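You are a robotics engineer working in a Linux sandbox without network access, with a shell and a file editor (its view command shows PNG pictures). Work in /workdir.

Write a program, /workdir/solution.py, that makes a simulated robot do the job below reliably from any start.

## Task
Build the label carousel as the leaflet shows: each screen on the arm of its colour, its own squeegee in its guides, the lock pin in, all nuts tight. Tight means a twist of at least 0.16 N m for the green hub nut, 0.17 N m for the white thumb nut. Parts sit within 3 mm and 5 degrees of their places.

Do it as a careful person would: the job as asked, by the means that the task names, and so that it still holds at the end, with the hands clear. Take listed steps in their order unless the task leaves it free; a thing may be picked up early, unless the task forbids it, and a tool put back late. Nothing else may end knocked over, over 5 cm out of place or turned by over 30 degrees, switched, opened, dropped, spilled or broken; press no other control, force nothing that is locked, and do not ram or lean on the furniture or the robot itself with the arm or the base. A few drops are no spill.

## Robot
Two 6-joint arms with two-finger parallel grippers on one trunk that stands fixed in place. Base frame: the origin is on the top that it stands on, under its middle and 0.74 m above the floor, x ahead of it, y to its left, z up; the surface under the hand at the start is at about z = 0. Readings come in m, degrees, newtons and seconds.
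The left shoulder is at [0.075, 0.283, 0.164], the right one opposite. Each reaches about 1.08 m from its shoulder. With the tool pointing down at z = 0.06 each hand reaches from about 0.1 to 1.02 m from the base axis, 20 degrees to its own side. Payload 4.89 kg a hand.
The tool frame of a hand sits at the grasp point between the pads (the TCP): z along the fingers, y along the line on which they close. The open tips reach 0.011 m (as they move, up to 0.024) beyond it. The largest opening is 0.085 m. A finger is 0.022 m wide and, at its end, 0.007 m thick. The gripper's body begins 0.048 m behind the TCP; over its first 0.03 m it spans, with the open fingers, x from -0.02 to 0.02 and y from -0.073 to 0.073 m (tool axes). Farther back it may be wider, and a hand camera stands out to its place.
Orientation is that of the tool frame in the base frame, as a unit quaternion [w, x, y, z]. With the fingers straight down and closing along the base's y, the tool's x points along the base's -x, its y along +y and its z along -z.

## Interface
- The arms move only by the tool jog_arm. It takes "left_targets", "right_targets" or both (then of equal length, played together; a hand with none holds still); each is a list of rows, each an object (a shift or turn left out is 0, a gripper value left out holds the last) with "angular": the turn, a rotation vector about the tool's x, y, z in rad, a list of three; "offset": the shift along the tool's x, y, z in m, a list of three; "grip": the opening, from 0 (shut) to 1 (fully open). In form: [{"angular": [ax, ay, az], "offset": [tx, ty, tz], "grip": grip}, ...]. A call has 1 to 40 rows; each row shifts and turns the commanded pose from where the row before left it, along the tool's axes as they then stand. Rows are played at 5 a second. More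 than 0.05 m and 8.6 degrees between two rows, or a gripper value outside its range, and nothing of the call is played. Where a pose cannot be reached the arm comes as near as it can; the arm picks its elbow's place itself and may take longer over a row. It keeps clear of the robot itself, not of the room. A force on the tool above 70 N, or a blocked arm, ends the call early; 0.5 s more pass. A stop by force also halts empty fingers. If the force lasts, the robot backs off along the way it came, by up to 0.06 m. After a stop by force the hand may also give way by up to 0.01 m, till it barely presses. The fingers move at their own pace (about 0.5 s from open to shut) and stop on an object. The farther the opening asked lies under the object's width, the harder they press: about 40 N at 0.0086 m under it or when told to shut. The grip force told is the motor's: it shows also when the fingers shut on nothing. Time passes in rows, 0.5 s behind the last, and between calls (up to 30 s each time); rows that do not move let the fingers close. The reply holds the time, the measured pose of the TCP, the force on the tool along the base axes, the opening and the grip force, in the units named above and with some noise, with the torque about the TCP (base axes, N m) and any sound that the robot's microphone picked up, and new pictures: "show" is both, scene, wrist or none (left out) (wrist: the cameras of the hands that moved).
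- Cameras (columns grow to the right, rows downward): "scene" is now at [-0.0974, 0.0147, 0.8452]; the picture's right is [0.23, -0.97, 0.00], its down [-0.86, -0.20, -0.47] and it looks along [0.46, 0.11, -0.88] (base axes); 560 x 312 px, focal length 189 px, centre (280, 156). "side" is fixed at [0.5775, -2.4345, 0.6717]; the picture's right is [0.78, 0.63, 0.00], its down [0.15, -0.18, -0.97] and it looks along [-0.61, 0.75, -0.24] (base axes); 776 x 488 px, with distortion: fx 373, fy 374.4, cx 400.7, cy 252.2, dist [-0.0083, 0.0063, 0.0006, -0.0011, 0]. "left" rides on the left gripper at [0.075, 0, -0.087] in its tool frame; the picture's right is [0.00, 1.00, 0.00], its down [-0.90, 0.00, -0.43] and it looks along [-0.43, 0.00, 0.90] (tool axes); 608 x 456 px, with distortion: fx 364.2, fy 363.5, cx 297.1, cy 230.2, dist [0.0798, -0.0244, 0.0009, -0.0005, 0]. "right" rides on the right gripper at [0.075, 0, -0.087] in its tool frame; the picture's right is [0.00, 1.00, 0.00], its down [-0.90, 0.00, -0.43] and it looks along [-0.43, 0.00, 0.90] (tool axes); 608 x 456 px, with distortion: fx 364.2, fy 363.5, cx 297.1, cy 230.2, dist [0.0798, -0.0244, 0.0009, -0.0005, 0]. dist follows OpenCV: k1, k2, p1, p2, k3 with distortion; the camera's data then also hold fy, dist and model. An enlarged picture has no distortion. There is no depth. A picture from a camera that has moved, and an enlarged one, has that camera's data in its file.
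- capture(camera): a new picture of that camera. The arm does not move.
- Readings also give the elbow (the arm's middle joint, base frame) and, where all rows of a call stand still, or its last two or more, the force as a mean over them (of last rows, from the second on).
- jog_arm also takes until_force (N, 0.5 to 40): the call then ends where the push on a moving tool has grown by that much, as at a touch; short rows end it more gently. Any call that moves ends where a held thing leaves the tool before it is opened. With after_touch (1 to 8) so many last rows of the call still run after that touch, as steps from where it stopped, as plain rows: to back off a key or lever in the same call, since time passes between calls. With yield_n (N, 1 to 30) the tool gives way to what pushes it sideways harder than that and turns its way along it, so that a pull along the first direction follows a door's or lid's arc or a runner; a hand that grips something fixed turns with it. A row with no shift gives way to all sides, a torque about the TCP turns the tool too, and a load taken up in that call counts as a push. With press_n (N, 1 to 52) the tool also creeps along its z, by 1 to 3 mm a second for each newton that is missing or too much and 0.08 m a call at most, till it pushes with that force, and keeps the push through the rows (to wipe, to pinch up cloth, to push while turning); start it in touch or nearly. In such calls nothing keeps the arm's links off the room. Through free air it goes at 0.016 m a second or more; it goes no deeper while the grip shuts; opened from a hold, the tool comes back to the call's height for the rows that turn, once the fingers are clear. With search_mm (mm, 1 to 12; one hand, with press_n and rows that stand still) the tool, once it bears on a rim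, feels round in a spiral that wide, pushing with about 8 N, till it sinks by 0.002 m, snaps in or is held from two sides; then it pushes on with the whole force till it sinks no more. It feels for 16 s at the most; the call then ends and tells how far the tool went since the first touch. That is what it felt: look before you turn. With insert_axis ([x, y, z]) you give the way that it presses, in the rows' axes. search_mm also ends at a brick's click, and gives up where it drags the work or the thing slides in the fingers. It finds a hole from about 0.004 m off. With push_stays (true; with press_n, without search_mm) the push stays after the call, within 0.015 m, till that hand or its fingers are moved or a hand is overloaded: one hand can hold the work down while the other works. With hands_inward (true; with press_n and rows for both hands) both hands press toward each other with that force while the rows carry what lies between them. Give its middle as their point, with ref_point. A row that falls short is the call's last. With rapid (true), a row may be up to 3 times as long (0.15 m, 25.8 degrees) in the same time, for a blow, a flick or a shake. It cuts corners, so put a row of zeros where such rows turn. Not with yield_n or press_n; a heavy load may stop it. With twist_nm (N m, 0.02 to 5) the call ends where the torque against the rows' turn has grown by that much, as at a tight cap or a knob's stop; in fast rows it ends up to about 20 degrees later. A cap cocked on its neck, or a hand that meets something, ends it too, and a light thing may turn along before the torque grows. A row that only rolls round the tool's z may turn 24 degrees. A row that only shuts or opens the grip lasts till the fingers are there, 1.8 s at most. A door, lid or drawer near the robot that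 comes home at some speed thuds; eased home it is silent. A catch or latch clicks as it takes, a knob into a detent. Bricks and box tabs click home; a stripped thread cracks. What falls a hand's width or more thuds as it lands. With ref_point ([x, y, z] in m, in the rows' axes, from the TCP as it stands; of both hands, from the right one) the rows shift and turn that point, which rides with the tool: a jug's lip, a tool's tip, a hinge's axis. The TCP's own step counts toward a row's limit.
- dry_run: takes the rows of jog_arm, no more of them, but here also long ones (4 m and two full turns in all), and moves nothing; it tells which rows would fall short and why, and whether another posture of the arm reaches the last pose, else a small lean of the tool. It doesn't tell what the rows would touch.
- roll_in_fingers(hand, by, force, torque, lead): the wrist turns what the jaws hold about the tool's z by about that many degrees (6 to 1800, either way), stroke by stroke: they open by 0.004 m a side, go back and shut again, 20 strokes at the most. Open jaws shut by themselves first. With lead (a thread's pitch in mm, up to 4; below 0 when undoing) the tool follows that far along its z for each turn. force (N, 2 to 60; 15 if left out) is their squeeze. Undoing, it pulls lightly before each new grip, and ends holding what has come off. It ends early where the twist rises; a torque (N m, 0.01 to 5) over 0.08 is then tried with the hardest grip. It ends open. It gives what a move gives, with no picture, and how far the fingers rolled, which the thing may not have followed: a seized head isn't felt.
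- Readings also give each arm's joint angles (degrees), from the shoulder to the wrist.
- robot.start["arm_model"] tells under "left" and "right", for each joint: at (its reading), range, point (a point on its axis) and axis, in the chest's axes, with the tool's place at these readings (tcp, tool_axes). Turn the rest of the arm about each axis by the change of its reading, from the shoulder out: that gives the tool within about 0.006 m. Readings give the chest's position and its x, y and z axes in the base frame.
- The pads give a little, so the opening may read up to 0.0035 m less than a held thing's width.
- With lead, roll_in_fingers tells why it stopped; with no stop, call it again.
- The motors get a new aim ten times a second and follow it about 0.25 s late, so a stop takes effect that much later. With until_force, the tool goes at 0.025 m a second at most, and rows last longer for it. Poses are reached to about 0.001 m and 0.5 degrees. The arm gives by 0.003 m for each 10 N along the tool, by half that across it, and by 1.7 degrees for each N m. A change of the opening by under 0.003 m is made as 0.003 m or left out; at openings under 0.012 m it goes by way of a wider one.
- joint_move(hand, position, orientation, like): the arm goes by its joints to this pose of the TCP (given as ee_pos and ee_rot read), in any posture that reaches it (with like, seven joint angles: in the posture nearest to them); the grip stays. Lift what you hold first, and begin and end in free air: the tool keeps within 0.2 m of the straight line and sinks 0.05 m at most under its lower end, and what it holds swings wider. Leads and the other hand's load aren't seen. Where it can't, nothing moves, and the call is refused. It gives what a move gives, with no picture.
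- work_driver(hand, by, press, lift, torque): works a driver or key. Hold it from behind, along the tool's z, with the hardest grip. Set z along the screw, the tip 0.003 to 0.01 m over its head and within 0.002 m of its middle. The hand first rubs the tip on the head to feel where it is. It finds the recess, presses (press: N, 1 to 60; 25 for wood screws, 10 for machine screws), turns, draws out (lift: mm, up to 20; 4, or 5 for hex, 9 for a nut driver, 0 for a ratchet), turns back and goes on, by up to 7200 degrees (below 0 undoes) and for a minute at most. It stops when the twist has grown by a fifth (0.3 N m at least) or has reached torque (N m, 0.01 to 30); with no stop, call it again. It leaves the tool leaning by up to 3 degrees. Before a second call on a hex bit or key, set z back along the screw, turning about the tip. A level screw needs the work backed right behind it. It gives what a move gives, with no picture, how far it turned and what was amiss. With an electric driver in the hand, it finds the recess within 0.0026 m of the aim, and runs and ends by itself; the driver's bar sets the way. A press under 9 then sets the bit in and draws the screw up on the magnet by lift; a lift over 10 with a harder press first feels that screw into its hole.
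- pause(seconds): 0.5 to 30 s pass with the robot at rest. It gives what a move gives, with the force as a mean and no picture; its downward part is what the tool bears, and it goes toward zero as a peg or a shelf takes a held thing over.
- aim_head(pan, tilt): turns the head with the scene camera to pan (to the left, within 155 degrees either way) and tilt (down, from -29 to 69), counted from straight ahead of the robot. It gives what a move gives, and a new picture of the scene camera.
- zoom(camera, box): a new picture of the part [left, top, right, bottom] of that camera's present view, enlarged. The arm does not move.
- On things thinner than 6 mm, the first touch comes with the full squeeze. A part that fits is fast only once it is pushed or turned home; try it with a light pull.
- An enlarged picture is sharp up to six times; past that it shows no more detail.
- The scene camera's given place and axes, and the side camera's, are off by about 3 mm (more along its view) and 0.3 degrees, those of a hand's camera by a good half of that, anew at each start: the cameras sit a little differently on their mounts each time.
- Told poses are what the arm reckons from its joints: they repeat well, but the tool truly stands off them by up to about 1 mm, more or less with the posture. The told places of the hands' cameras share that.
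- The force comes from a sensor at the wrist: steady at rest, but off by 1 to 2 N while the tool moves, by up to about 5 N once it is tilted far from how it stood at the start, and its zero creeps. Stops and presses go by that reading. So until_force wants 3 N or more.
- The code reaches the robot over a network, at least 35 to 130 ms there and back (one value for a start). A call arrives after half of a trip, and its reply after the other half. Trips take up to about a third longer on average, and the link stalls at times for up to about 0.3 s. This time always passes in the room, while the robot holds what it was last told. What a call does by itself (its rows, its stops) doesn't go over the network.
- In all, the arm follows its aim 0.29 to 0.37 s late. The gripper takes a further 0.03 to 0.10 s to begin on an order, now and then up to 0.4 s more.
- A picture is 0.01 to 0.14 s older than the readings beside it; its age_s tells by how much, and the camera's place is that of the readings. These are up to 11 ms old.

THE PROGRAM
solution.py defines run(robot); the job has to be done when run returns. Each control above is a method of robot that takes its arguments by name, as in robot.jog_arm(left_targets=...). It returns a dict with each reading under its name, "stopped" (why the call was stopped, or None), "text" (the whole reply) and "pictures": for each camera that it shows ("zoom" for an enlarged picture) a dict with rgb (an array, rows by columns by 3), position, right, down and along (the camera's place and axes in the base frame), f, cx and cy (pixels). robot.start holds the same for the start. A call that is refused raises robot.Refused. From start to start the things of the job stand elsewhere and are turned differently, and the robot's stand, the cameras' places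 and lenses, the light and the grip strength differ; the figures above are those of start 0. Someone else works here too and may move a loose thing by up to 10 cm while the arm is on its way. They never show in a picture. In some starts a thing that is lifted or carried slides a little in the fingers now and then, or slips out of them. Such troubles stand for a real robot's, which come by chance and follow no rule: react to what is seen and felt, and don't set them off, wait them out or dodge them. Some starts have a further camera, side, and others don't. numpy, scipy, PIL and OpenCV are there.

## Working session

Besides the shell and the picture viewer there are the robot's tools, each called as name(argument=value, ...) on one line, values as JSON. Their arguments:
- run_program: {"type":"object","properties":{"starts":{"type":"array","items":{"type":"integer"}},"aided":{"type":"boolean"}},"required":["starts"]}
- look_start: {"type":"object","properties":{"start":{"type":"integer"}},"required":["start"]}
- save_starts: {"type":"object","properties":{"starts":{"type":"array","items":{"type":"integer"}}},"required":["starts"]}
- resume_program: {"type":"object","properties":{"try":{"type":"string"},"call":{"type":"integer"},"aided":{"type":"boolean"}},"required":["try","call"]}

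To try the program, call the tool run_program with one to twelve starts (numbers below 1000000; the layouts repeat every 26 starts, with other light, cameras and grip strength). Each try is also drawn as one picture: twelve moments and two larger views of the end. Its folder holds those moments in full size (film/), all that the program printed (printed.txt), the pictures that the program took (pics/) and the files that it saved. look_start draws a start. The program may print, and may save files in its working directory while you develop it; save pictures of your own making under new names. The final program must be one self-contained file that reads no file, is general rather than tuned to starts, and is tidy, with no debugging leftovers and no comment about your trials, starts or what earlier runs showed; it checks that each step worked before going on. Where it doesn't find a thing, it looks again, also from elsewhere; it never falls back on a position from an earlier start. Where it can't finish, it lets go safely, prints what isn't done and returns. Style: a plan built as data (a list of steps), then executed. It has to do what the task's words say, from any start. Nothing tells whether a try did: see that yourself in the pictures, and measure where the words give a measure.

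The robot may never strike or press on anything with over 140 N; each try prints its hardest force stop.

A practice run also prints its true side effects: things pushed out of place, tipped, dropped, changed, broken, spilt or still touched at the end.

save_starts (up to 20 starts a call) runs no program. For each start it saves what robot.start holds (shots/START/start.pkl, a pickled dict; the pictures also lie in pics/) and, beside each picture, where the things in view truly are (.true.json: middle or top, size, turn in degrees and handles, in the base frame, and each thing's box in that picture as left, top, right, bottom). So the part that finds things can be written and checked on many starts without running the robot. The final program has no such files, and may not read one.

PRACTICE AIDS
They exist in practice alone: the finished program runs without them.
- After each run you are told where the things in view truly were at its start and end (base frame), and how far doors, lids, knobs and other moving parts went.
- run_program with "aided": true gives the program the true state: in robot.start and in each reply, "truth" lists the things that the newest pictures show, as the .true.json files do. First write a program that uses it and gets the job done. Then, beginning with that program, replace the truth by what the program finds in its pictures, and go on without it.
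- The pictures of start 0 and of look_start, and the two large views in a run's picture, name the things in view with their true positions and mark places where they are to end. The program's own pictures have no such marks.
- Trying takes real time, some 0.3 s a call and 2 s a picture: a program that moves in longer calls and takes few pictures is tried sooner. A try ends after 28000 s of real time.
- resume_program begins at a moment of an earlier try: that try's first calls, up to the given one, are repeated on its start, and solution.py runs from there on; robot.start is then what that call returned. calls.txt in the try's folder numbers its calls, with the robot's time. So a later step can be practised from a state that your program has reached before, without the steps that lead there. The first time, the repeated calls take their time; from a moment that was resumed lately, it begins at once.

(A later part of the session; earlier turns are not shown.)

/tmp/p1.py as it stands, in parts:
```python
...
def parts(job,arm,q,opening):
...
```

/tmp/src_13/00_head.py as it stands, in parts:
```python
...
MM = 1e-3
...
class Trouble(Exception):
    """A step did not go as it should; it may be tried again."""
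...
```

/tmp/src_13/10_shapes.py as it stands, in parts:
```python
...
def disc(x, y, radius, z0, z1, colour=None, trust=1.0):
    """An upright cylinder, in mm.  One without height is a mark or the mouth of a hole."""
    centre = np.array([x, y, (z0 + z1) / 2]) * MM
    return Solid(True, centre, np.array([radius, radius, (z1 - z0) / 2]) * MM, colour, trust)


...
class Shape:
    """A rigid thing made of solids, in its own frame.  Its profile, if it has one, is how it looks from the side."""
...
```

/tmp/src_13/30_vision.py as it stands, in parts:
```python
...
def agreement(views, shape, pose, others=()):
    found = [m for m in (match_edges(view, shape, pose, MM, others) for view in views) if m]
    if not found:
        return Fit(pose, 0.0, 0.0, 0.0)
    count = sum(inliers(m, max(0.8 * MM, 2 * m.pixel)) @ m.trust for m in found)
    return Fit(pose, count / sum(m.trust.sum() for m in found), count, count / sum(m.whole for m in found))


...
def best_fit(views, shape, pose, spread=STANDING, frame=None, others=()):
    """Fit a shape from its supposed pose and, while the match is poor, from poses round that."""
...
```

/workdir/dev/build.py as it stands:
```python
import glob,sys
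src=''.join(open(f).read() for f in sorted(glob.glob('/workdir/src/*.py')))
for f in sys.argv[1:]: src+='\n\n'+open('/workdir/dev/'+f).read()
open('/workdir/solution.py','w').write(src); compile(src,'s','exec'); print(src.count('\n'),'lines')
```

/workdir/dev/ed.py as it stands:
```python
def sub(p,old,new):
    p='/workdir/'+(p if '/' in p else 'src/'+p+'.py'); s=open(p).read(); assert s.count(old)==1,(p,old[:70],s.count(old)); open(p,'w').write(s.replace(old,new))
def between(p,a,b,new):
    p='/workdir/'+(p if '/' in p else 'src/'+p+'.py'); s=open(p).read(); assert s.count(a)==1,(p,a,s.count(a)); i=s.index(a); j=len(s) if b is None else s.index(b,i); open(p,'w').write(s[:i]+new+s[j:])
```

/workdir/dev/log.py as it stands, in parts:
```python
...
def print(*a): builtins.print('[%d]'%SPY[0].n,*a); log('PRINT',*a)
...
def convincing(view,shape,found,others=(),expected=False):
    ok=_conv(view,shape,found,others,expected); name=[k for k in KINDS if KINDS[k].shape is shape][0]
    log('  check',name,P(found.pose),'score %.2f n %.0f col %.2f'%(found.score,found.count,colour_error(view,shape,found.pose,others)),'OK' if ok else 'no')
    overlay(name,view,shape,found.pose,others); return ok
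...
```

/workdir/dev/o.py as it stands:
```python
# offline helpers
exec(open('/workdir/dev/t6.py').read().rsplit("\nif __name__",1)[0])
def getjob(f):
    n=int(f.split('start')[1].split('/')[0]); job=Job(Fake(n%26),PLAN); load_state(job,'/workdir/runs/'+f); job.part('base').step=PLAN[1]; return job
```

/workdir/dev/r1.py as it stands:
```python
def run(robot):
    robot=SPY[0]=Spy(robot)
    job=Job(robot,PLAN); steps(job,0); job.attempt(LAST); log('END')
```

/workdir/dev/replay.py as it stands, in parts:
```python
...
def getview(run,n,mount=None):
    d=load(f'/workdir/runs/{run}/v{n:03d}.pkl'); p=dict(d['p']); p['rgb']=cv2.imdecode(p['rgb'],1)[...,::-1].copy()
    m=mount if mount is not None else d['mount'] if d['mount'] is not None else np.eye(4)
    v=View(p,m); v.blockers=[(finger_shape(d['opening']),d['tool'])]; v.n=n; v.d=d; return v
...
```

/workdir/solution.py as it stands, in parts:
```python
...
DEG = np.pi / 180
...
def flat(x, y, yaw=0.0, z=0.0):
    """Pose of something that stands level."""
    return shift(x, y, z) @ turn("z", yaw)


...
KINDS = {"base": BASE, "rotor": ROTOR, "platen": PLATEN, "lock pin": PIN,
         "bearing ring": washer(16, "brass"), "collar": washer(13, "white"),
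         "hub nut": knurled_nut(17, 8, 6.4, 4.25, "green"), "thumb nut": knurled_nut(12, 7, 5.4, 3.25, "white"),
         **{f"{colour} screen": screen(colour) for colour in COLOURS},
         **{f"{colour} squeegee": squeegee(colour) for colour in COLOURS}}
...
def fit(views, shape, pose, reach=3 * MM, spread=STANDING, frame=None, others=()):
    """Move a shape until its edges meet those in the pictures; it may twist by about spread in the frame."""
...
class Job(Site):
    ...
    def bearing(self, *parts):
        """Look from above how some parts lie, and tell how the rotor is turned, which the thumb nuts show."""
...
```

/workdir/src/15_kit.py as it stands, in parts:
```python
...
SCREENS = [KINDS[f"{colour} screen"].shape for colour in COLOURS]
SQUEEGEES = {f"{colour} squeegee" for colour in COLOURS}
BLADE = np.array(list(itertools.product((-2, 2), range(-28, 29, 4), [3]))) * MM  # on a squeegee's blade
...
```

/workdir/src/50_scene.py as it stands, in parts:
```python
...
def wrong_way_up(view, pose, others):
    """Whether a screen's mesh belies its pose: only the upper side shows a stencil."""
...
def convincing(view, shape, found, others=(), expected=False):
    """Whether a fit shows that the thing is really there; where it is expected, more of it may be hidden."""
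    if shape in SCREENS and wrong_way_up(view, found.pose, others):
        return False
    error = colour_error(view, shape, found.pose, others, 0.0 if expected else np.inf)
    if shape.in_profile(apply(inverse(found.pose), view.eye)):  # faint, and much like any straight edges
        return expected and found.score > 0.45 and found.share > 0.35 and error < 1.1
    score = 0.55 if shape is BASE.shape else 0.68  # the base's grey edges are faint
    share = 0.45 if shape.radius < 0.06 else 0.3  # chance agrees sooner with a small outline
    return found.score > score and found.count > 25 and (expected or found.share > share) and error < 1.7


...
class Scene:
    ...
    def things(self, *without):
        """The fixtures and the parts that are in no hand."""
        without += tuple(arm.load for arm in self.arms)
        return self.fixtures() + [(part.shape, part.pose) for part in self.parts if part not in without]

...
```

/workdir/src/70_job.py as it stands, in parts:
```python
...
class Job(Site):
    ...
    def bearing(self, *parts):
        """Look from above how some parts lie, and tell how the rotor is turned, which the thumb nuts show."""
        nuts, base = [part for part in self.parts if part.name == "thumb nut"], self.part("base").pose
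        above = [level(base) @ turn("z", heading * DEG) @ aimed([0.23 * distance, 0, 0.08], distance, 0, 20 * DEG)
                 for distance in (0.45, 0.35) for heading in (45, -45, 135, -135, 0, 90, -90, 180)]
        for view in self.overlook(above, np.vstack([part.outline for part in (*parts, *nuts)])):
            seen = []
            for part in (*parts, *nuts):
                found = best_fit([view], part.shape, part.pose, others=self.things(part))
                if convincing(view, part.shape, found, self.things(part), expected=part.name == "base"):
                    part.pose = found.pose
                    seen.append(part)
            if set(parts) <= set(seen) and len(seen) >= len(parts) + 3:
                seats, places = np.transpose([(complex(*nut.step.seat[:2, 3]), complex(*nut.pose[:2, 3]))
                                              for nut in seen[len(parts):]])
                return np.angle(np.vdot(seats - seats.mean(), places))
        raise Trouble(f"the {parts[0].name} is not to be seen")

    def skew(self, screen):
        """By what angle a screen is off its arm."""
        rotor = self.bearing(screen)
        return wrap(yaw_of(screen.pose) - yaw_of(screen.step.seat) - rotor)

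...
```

View /tmp/m.png

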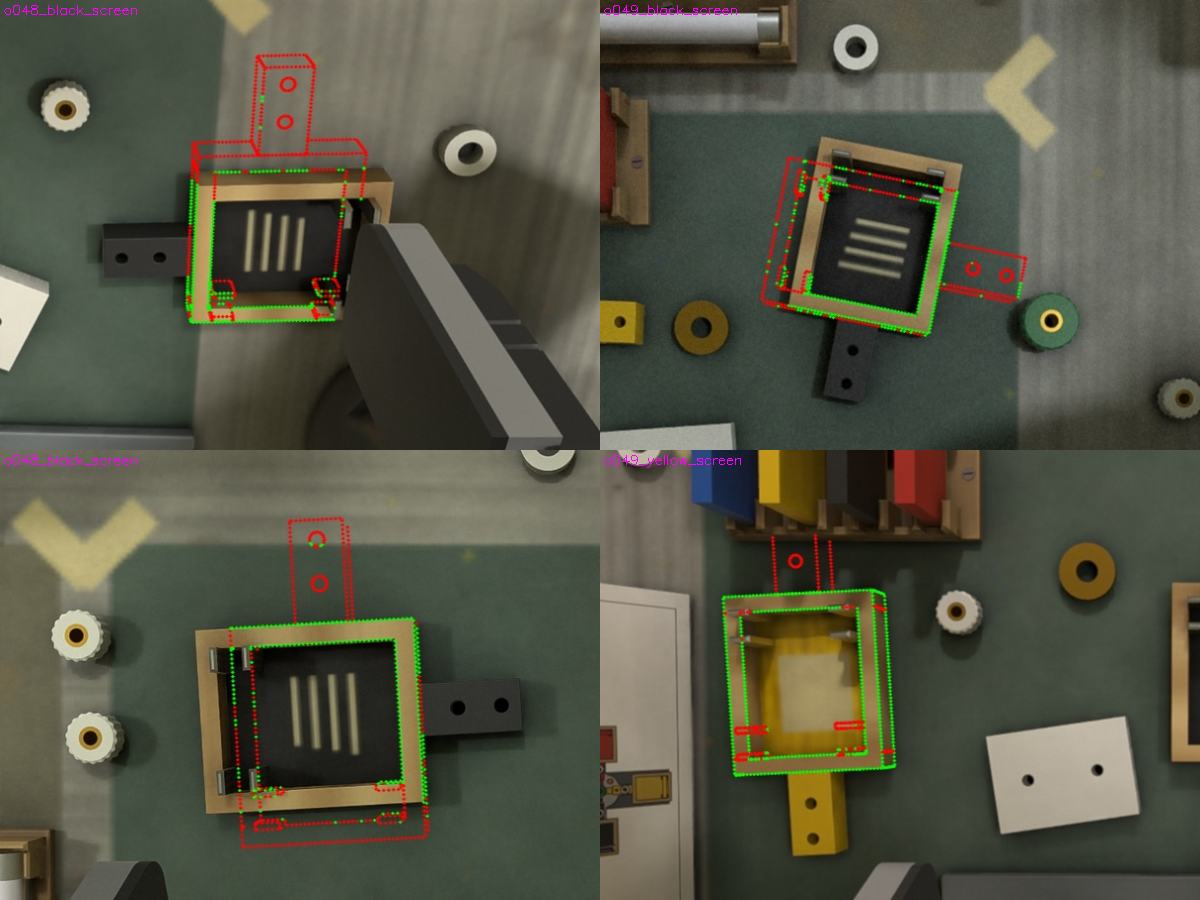

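```bash
cd /workdir; python - <<'E'
exec(open('/workdir/dev/ed.py').read())
sub('15_kit','''SQUEEGEES = {''','''TONGUE = Shape([SCREENS[0].solids[k] for k in (0, 6, 7)], 2 * MM)  # it alone tells one end of a screen from the other
RIM = Shape([disc(0, 0, 11.7, 5, 14.1)], MM)  # what shows of a thumb nut from afar
SQUEEGEES = {''')
sub('50_scene','''    if shape in SCREENS and wrong_way_up(view, found.pose, others):
        return False
''','''    if shape in SCREENS:
        tongueless = not expected and agreement([view], TONGUE, found.pose, others).score < 0.42
        if tongueless or wrong_way_up(view, found.pose, others):
            return False
''')
between('70_job','''            seen = []
            for part in (*parts, *nuts):''','''        raise Trouble(f"the {parts[0].name} is not to be seen")''','''            seen = []
            for part in parts:
                found = best_fit([view], part.shape, part.pose, others=self.things(part))
                if convincing(view, part.shape, found, self.things(part), expected=True):
                    part.pose = found.pose
                    seen.append(part)
            for nut in nuts:
                found = best_fit([view], RIM, nut.pose, others=self.things(nut))
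                if found.score > 0.55 and found.share > 0.4:
                    nut.pose = found.pose
                    seen.append(nut)
            if set(parts) <= set(seen) and len(seen) >= len(parts) + 3:
                seats, places = np.transpose([(complex(*nut.step.seat[:2, 3]), complex(*nut.pose[:2, 3]))
                                              for nut in seen[len(parts):]])
                return np.angle(np.vdot(seats - seats.mean(), places))
''')
E
python dev/build.py && python dev/lint.py; cat src/10_shapes.py | sed -n 1,160p
```

```text
2559 lines
undefined set()
unknown attrs {('self', 'name')}
unused {'run', '_'}
long []
# ---------------------------------------------------------------- shapes

Solid = namedtuple("Solid", "round centre half colour trust")


def box(x0, x1, y0, y1, z0, z1, colour=None, trust=1.0):
    """A box, in mm.  One without height is a mark on a face; trust weighs its edges."""
    low, high = np.array([x0, y0, z0]) * MM, np.array([x1, y1, z1]) * MM
    return Solid(False, (low + high) / 2, np.abs(high - low) / 2, colour, trust)


def disc(x, y, radius, z0, z1, colour=None, trust=1.0):
    """An upright cylinder, in mm.  One without height is a mark or the mouth of a hole."""
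    centre = np.array([x, y, (z0 + z1) / 2]) * MM
    return Solid(True, centre, np.array([radius, radius, (z1 - z0) / 2]) * MM, colour, trust)


def quarter_turned(solid, quarters):
    """The solid after so many quarter turns about the z axis."""
    rotation = turn("z", quarters * np.pi / 2)[:3, :3].round()
    return solid._replace(centre=rotation @ solid.centre, half=np.abs(rotation @ solid.half))


def rim(solid, height, spacing):
    """Points, tangents and outward normals round a solid at one height."""
    if solid.round:
        count = max(20, int(2 * np.pi * solid.half[0] / spacing))
        angle = (np.arange(count) + 0.5) * 2 * np.pi / count
        out = np.c_[np.cos(angle), np.sin(angle), np.zeros(count)]
        points = out * solid.half[0]
    else:
        points, out = [], []
        for i, sign in itertools.product((0, 1), (-1, 1)):
            count = max(2, int(2 * solid.half[1 - i] / spacing))
            side = np.zeros((count, 3))
            side[:, 1 - i] = ((np.arange(count) + 0.5) / count * 2 - 1) * solid.half[1 - i]
            side[:, i] = sign * solid.half[i]
            points.append(side)
            out.append(np.tile(np.eye(3)[i] * sign, (count, 1)))
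        points, out = np.vstack(points), np.vstack(out)
    return points + [*solid.centre[:2], height], np.cross(UP, out), out


class Shape:
    """A rigid thing made of solids, in its own frame.  Its profile, if it has one, is how it looks from the side."""

    def __init__(self, solids, spacing=1.5 * MM, profile=None):
        self.solids, self.spacing, self.profile = solids, spacing, profile
        self.bodies = [s for s in solids if s.half[2] > 0]
        self.centres = np.array([s.centre for s in self.bodies])
        self.halves = np.array([s.half for s in self.bodies])
        self.rounds = np.array([s.round for s in self.bodies])
        self.low = (self.centres - self.halves).min(0)
        self.high = (self.centres + self.halves).max(0)
        self.middle = (self.low + self.high) / 2
        self.radius = float(norm(self.high - self.middle))
        self.corners = np.array(list(itertools.product(*zip(self.low, self.high))))
        self.surround = self.corners + 8 * MM * np.sign(self.corners - self.middle)  # with some room to spare
        self.paint = {}  # for each colour, points that show it
        for number, solid in enumerate(solids):
            if solid.colour:
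                earlier = self.paint.get(solid.colour, np.zeros((0, 3)))
                self.paint[solid.colour] = np.vstack([earlier, self._open_face(solid, solids[number + 1:])])

    @staticmethod
    def _open_face(solid, others):
        """Points just under a solid's top, where none of the others stands on it."""
        grid = np.array(list(itertools.product(np.linspace(-0.9, 0.9, 11), np.linspace(-0.9, 0.9, 11), [1])))
        points = solid.centre + solid.half * (grid[norm(grid[:, :2]) < 0.92] if solid.round else grid)
        for other in others:
            if abs(other.centre[2] - other.half[2] - solid.centre[2] - solid.half[2]) < MM:
                gap = np.abs(points - other.centre)[:, :2] / (other.half[:2] + 0.4 * MM)
                points = points[(norm(gap) if other.round else gap.max(1)) > 1]
        return points - min(solid.half[2], 3 * MM) * UP

    @cache
    def skin(self, spacing):
        """Points along the bodies' rims that lie about so far apart, with the outer corners among them."""
        corners = [s.centre + s.half * list(itertools.product((-1, 1), repeat=3)) for s in self.bodies if not s.round]
        rims = [rim(s, s.centre[2] + sign * s.half[2], spacing / 3)[0] for s in self.bodies for sign in (-1, 1)]
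        points, kept = np.vstack(corners + rims), []
        points = points[np.argsort(-norm(points - self.middle))]
        while len(points):
            kept.append(points[0])
            points = points[norm(points - points[0]) > 0.7 * spacing]
        return np.array(kept)

    def distances(self, points):
        """Signed distance of each body (first axis) from each point."""
        column = (-1,) + (1,) * (np.ndim(points) - 1)
        x, y, z = (np.abs(points[..., i] - self.centres[:, i].reshape(column)) for i in range(3))
        x[self.rounds] = np.sqrt(x[self.rounds] ** 2 + y[self.rounds] ** 2)
        y[self.rounds] = -1.0
        x, y, z = (offset - half.reshape(column) for offset, half in zip((x, y, z), self.halves.T))
        outside = np.sqrt(np.maximum(x, 0) ** 2 + np.maximum(y, 0) ** 2 + np.maximum(z, 0) ** 2)
        return outside + np.minimum(np.maximum(np.maximum(x, y), z), 0)

    def distance(self, points):
        return self.distances(points).min(0)

    def hides(self, eye, points, slack=0.3 * MM):
        """Which points lie behind or inside a body, seen from the eye."""
        start = eye - self.centres
        way = (points - eye)[:, None, :] + 1e-12
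        half = self.halves - slack
        a, b = (-half - start) / way, (half - start) / way
        near, far = np.minimum(a, b), np.maximum(a, b)
        speed = (way[..., :2] ** 2).sum(-1)
        closest = -(way[..., :2] * start[:, :2]).sum(-1) / speed
        inside = closest ** 2 - ((start[:, :2] ** 2).sum(-1) - half[:, 0] ** 2) / speed
        chord = np.where(inside > 0, np.sqrt(np.abs(inside)), -1.0)
        enter = np.where(self.rounds, closest - chord, near[..., :2].max(-1))
        leave = np.where(self.rounds, closest + chord, far[..., :2].min(-1))
        enter, leave = np.maximum(enter, near[..., 2]), np.minimum(leave, far[..., 2])
        return ((enter < leave) & (enter < 1) & (leave > 0)).any(-1)

    def in_profile(self, eye):
        return self.profile is not None and abs(unit(eye - self.middle)[2]) < 0.5

    def edges(self, eye):
        """Rows of point, tangent and trust for the edges seen from the eye."""
        if self.in_profile(eye):
            return self.profile.edges(eye)
        rows, up = [], 1 if unit(eye - self.middle)[2] > -0.7 else -1
        for s in (s for s in self.solids if s.trust):
            bottom, top = s.centre[2] - up * s.half[2], s.centre[2] + up * s.half[2]
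            lines = [(*rim(s, top, self.spacing), s.trust)]
            if top != bottom:
                lines.append((*rim(s, bottom, self.spacing), s.trust * 0.3))
                lines += [(*line, s.trust * 0.7) for line in self._uprights(s, eye, bottom, top)]
            for points, tangents, out, trust in lines:
                free = ~self._buried(s, points + 0.3 * MM * (out - up * UP))
                rows.append(np.c_[points, tangents, np.full(len(points), trust)][free])
        rows = np.vstack(rows)
        return rows[~self.hides(eye, rows[:, :3])]

    def _uprights(self, solid, eye, bottom, top):
        """The vertical edges of a box, or the outline of a cylinder's wall."""
        if solid.round:
            toward = eye[:2] - solid.centre[:2]
            if norm(toward) < 1.5 * solid.half[0]:
                return
            bearing, spread = np.arctan2(*toward[::-1]), np.arccos(solid.half[0] / norm(toward))
            outs = [(np.cos(bearing + s), np.sin(bearing + s), 0) for s in (-spread, spread)]
        else:
            outs = [(x, y, 0) for x in (-1, 1) for y in (-1, 1)]
        count = max(2, int(abs(top - bottom) / self.spacing))
        heights = bottom + (np.arange(count) + 0.5) / count * (top - bottom)
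        for out in np.array(outs):
            foot = solid.centre * [1, 1, 0] + out * solid.half
            yield foot + heights[:, None] * UP, np.tile(UP, (count, 1)), out

    def _buried(self, solid, points):
        """Which points lie in another body of the solid's colour, so that no edge shows."""
        alike = np.array([b is not solid and b.colour == solid.colour for b in self.bodies])
        if solid.half[2] == 0 or not alike.any():
            return np.zeros(len(points), bool)
        return self.distances(points)[alike].min(0) < 0
```

```bash
cd /workdir; rm -rf /tmp/src_14; cp -r src /tmp/src_14; cat > /tmp/a.py <<'E'
exec(open("/workdir/dev/o.py").read())
job=getjob('043_start171/state_24.pkl'); v=getview('043_start171',867)
job.overlook=lambda *a:[v]
print(job.bearing(job.part('blue screen'),job.part('base'))/DEG)
v=getview('043_start177',48); s=KINDS['black screen'].shape
for p in (flat(.2924,.2918,-178.3*DEG),flat(.0365,.284,1.8*DEG)): print(convincing(v,s,fit([v],s,p)))
E
python /tmp/a.py; python dev/build.py log.py r1.py && python -c "import ast;ast.parse(open('solution.py').read())" && echo ok
```

```text
-179.6481724374409
True
False
2660 lines
ok
```

```bash
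cd /workdir && ls && wc -l solution.py && python -c "import ast;ast.parse(open('solution.py').read());print('ok')"
```

```text
dev
pics
runs
shots
solution.py
src
start0
2660 solution.py
ok
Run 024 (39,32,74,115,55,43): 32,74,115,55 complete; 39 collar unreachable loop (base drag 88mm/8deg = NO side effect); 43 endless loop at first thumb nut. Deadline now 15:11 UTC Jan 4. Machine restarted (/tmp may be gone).
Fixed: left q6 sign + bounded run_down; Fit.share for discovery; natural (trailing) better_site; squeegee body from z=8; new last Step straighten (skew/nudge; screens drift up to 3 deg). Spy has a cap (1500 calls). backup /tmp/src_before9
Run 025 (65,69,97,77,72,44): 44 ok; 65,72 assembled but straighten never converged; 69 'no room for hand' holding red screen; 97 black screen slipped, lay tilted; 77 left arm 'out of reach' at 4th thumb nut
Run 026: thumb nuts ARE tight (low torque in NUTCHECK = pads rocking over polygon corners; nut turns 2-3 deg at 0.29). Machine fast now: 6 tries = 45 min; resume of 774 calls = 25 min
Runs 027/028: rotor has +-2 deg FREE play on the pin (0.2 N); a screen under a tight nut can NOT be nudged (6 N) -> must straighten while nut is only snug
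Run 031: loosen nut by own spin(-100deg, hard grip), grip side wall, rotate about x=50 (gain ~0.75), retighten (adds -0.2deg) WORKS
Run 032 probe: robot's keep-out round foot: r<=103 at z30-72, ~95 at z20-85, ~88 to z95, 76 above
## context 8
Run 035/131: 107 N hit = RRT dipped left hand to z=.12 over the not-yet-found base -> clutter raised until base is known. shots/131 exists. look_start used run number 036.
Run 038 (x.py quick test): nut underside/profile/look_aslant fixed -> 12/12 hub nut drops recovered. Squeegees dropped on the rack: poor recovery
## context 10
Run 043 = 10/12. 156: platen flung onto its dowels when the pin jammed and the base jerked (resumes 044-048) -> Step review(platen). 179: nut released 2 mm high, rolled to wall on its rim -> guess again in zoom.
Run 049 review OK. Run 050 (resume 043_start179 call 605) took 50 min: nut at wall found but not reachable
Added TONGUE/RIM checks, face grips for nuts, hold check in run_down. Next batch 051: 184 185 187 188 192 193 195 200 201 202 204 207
```

```bash
cd /workdir && cp solution.py /tmp/sol_before.py && python dev/build.py log.py r1.py && cmp solution.py /tmp/sol_before.py && echo same && python dev/lint.py | tail -5; ls /tmp/src_14 | head -20; df -h /workdir | tail -1
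```

```text
2660 lines
same
undefined set()
unknown attrs {('self', 'name')}
unused {'_', 'run'}
long []
00_head.py
10_shapes.py
15_kit.py
20_arm.py
30_vision.py
35_find.py
40_hands.py
50_scene.py
60_ways.py
65_carry.py
70_job.py
90_plan.py
/dev/vda        252G  5.8G   76G   8% /
```

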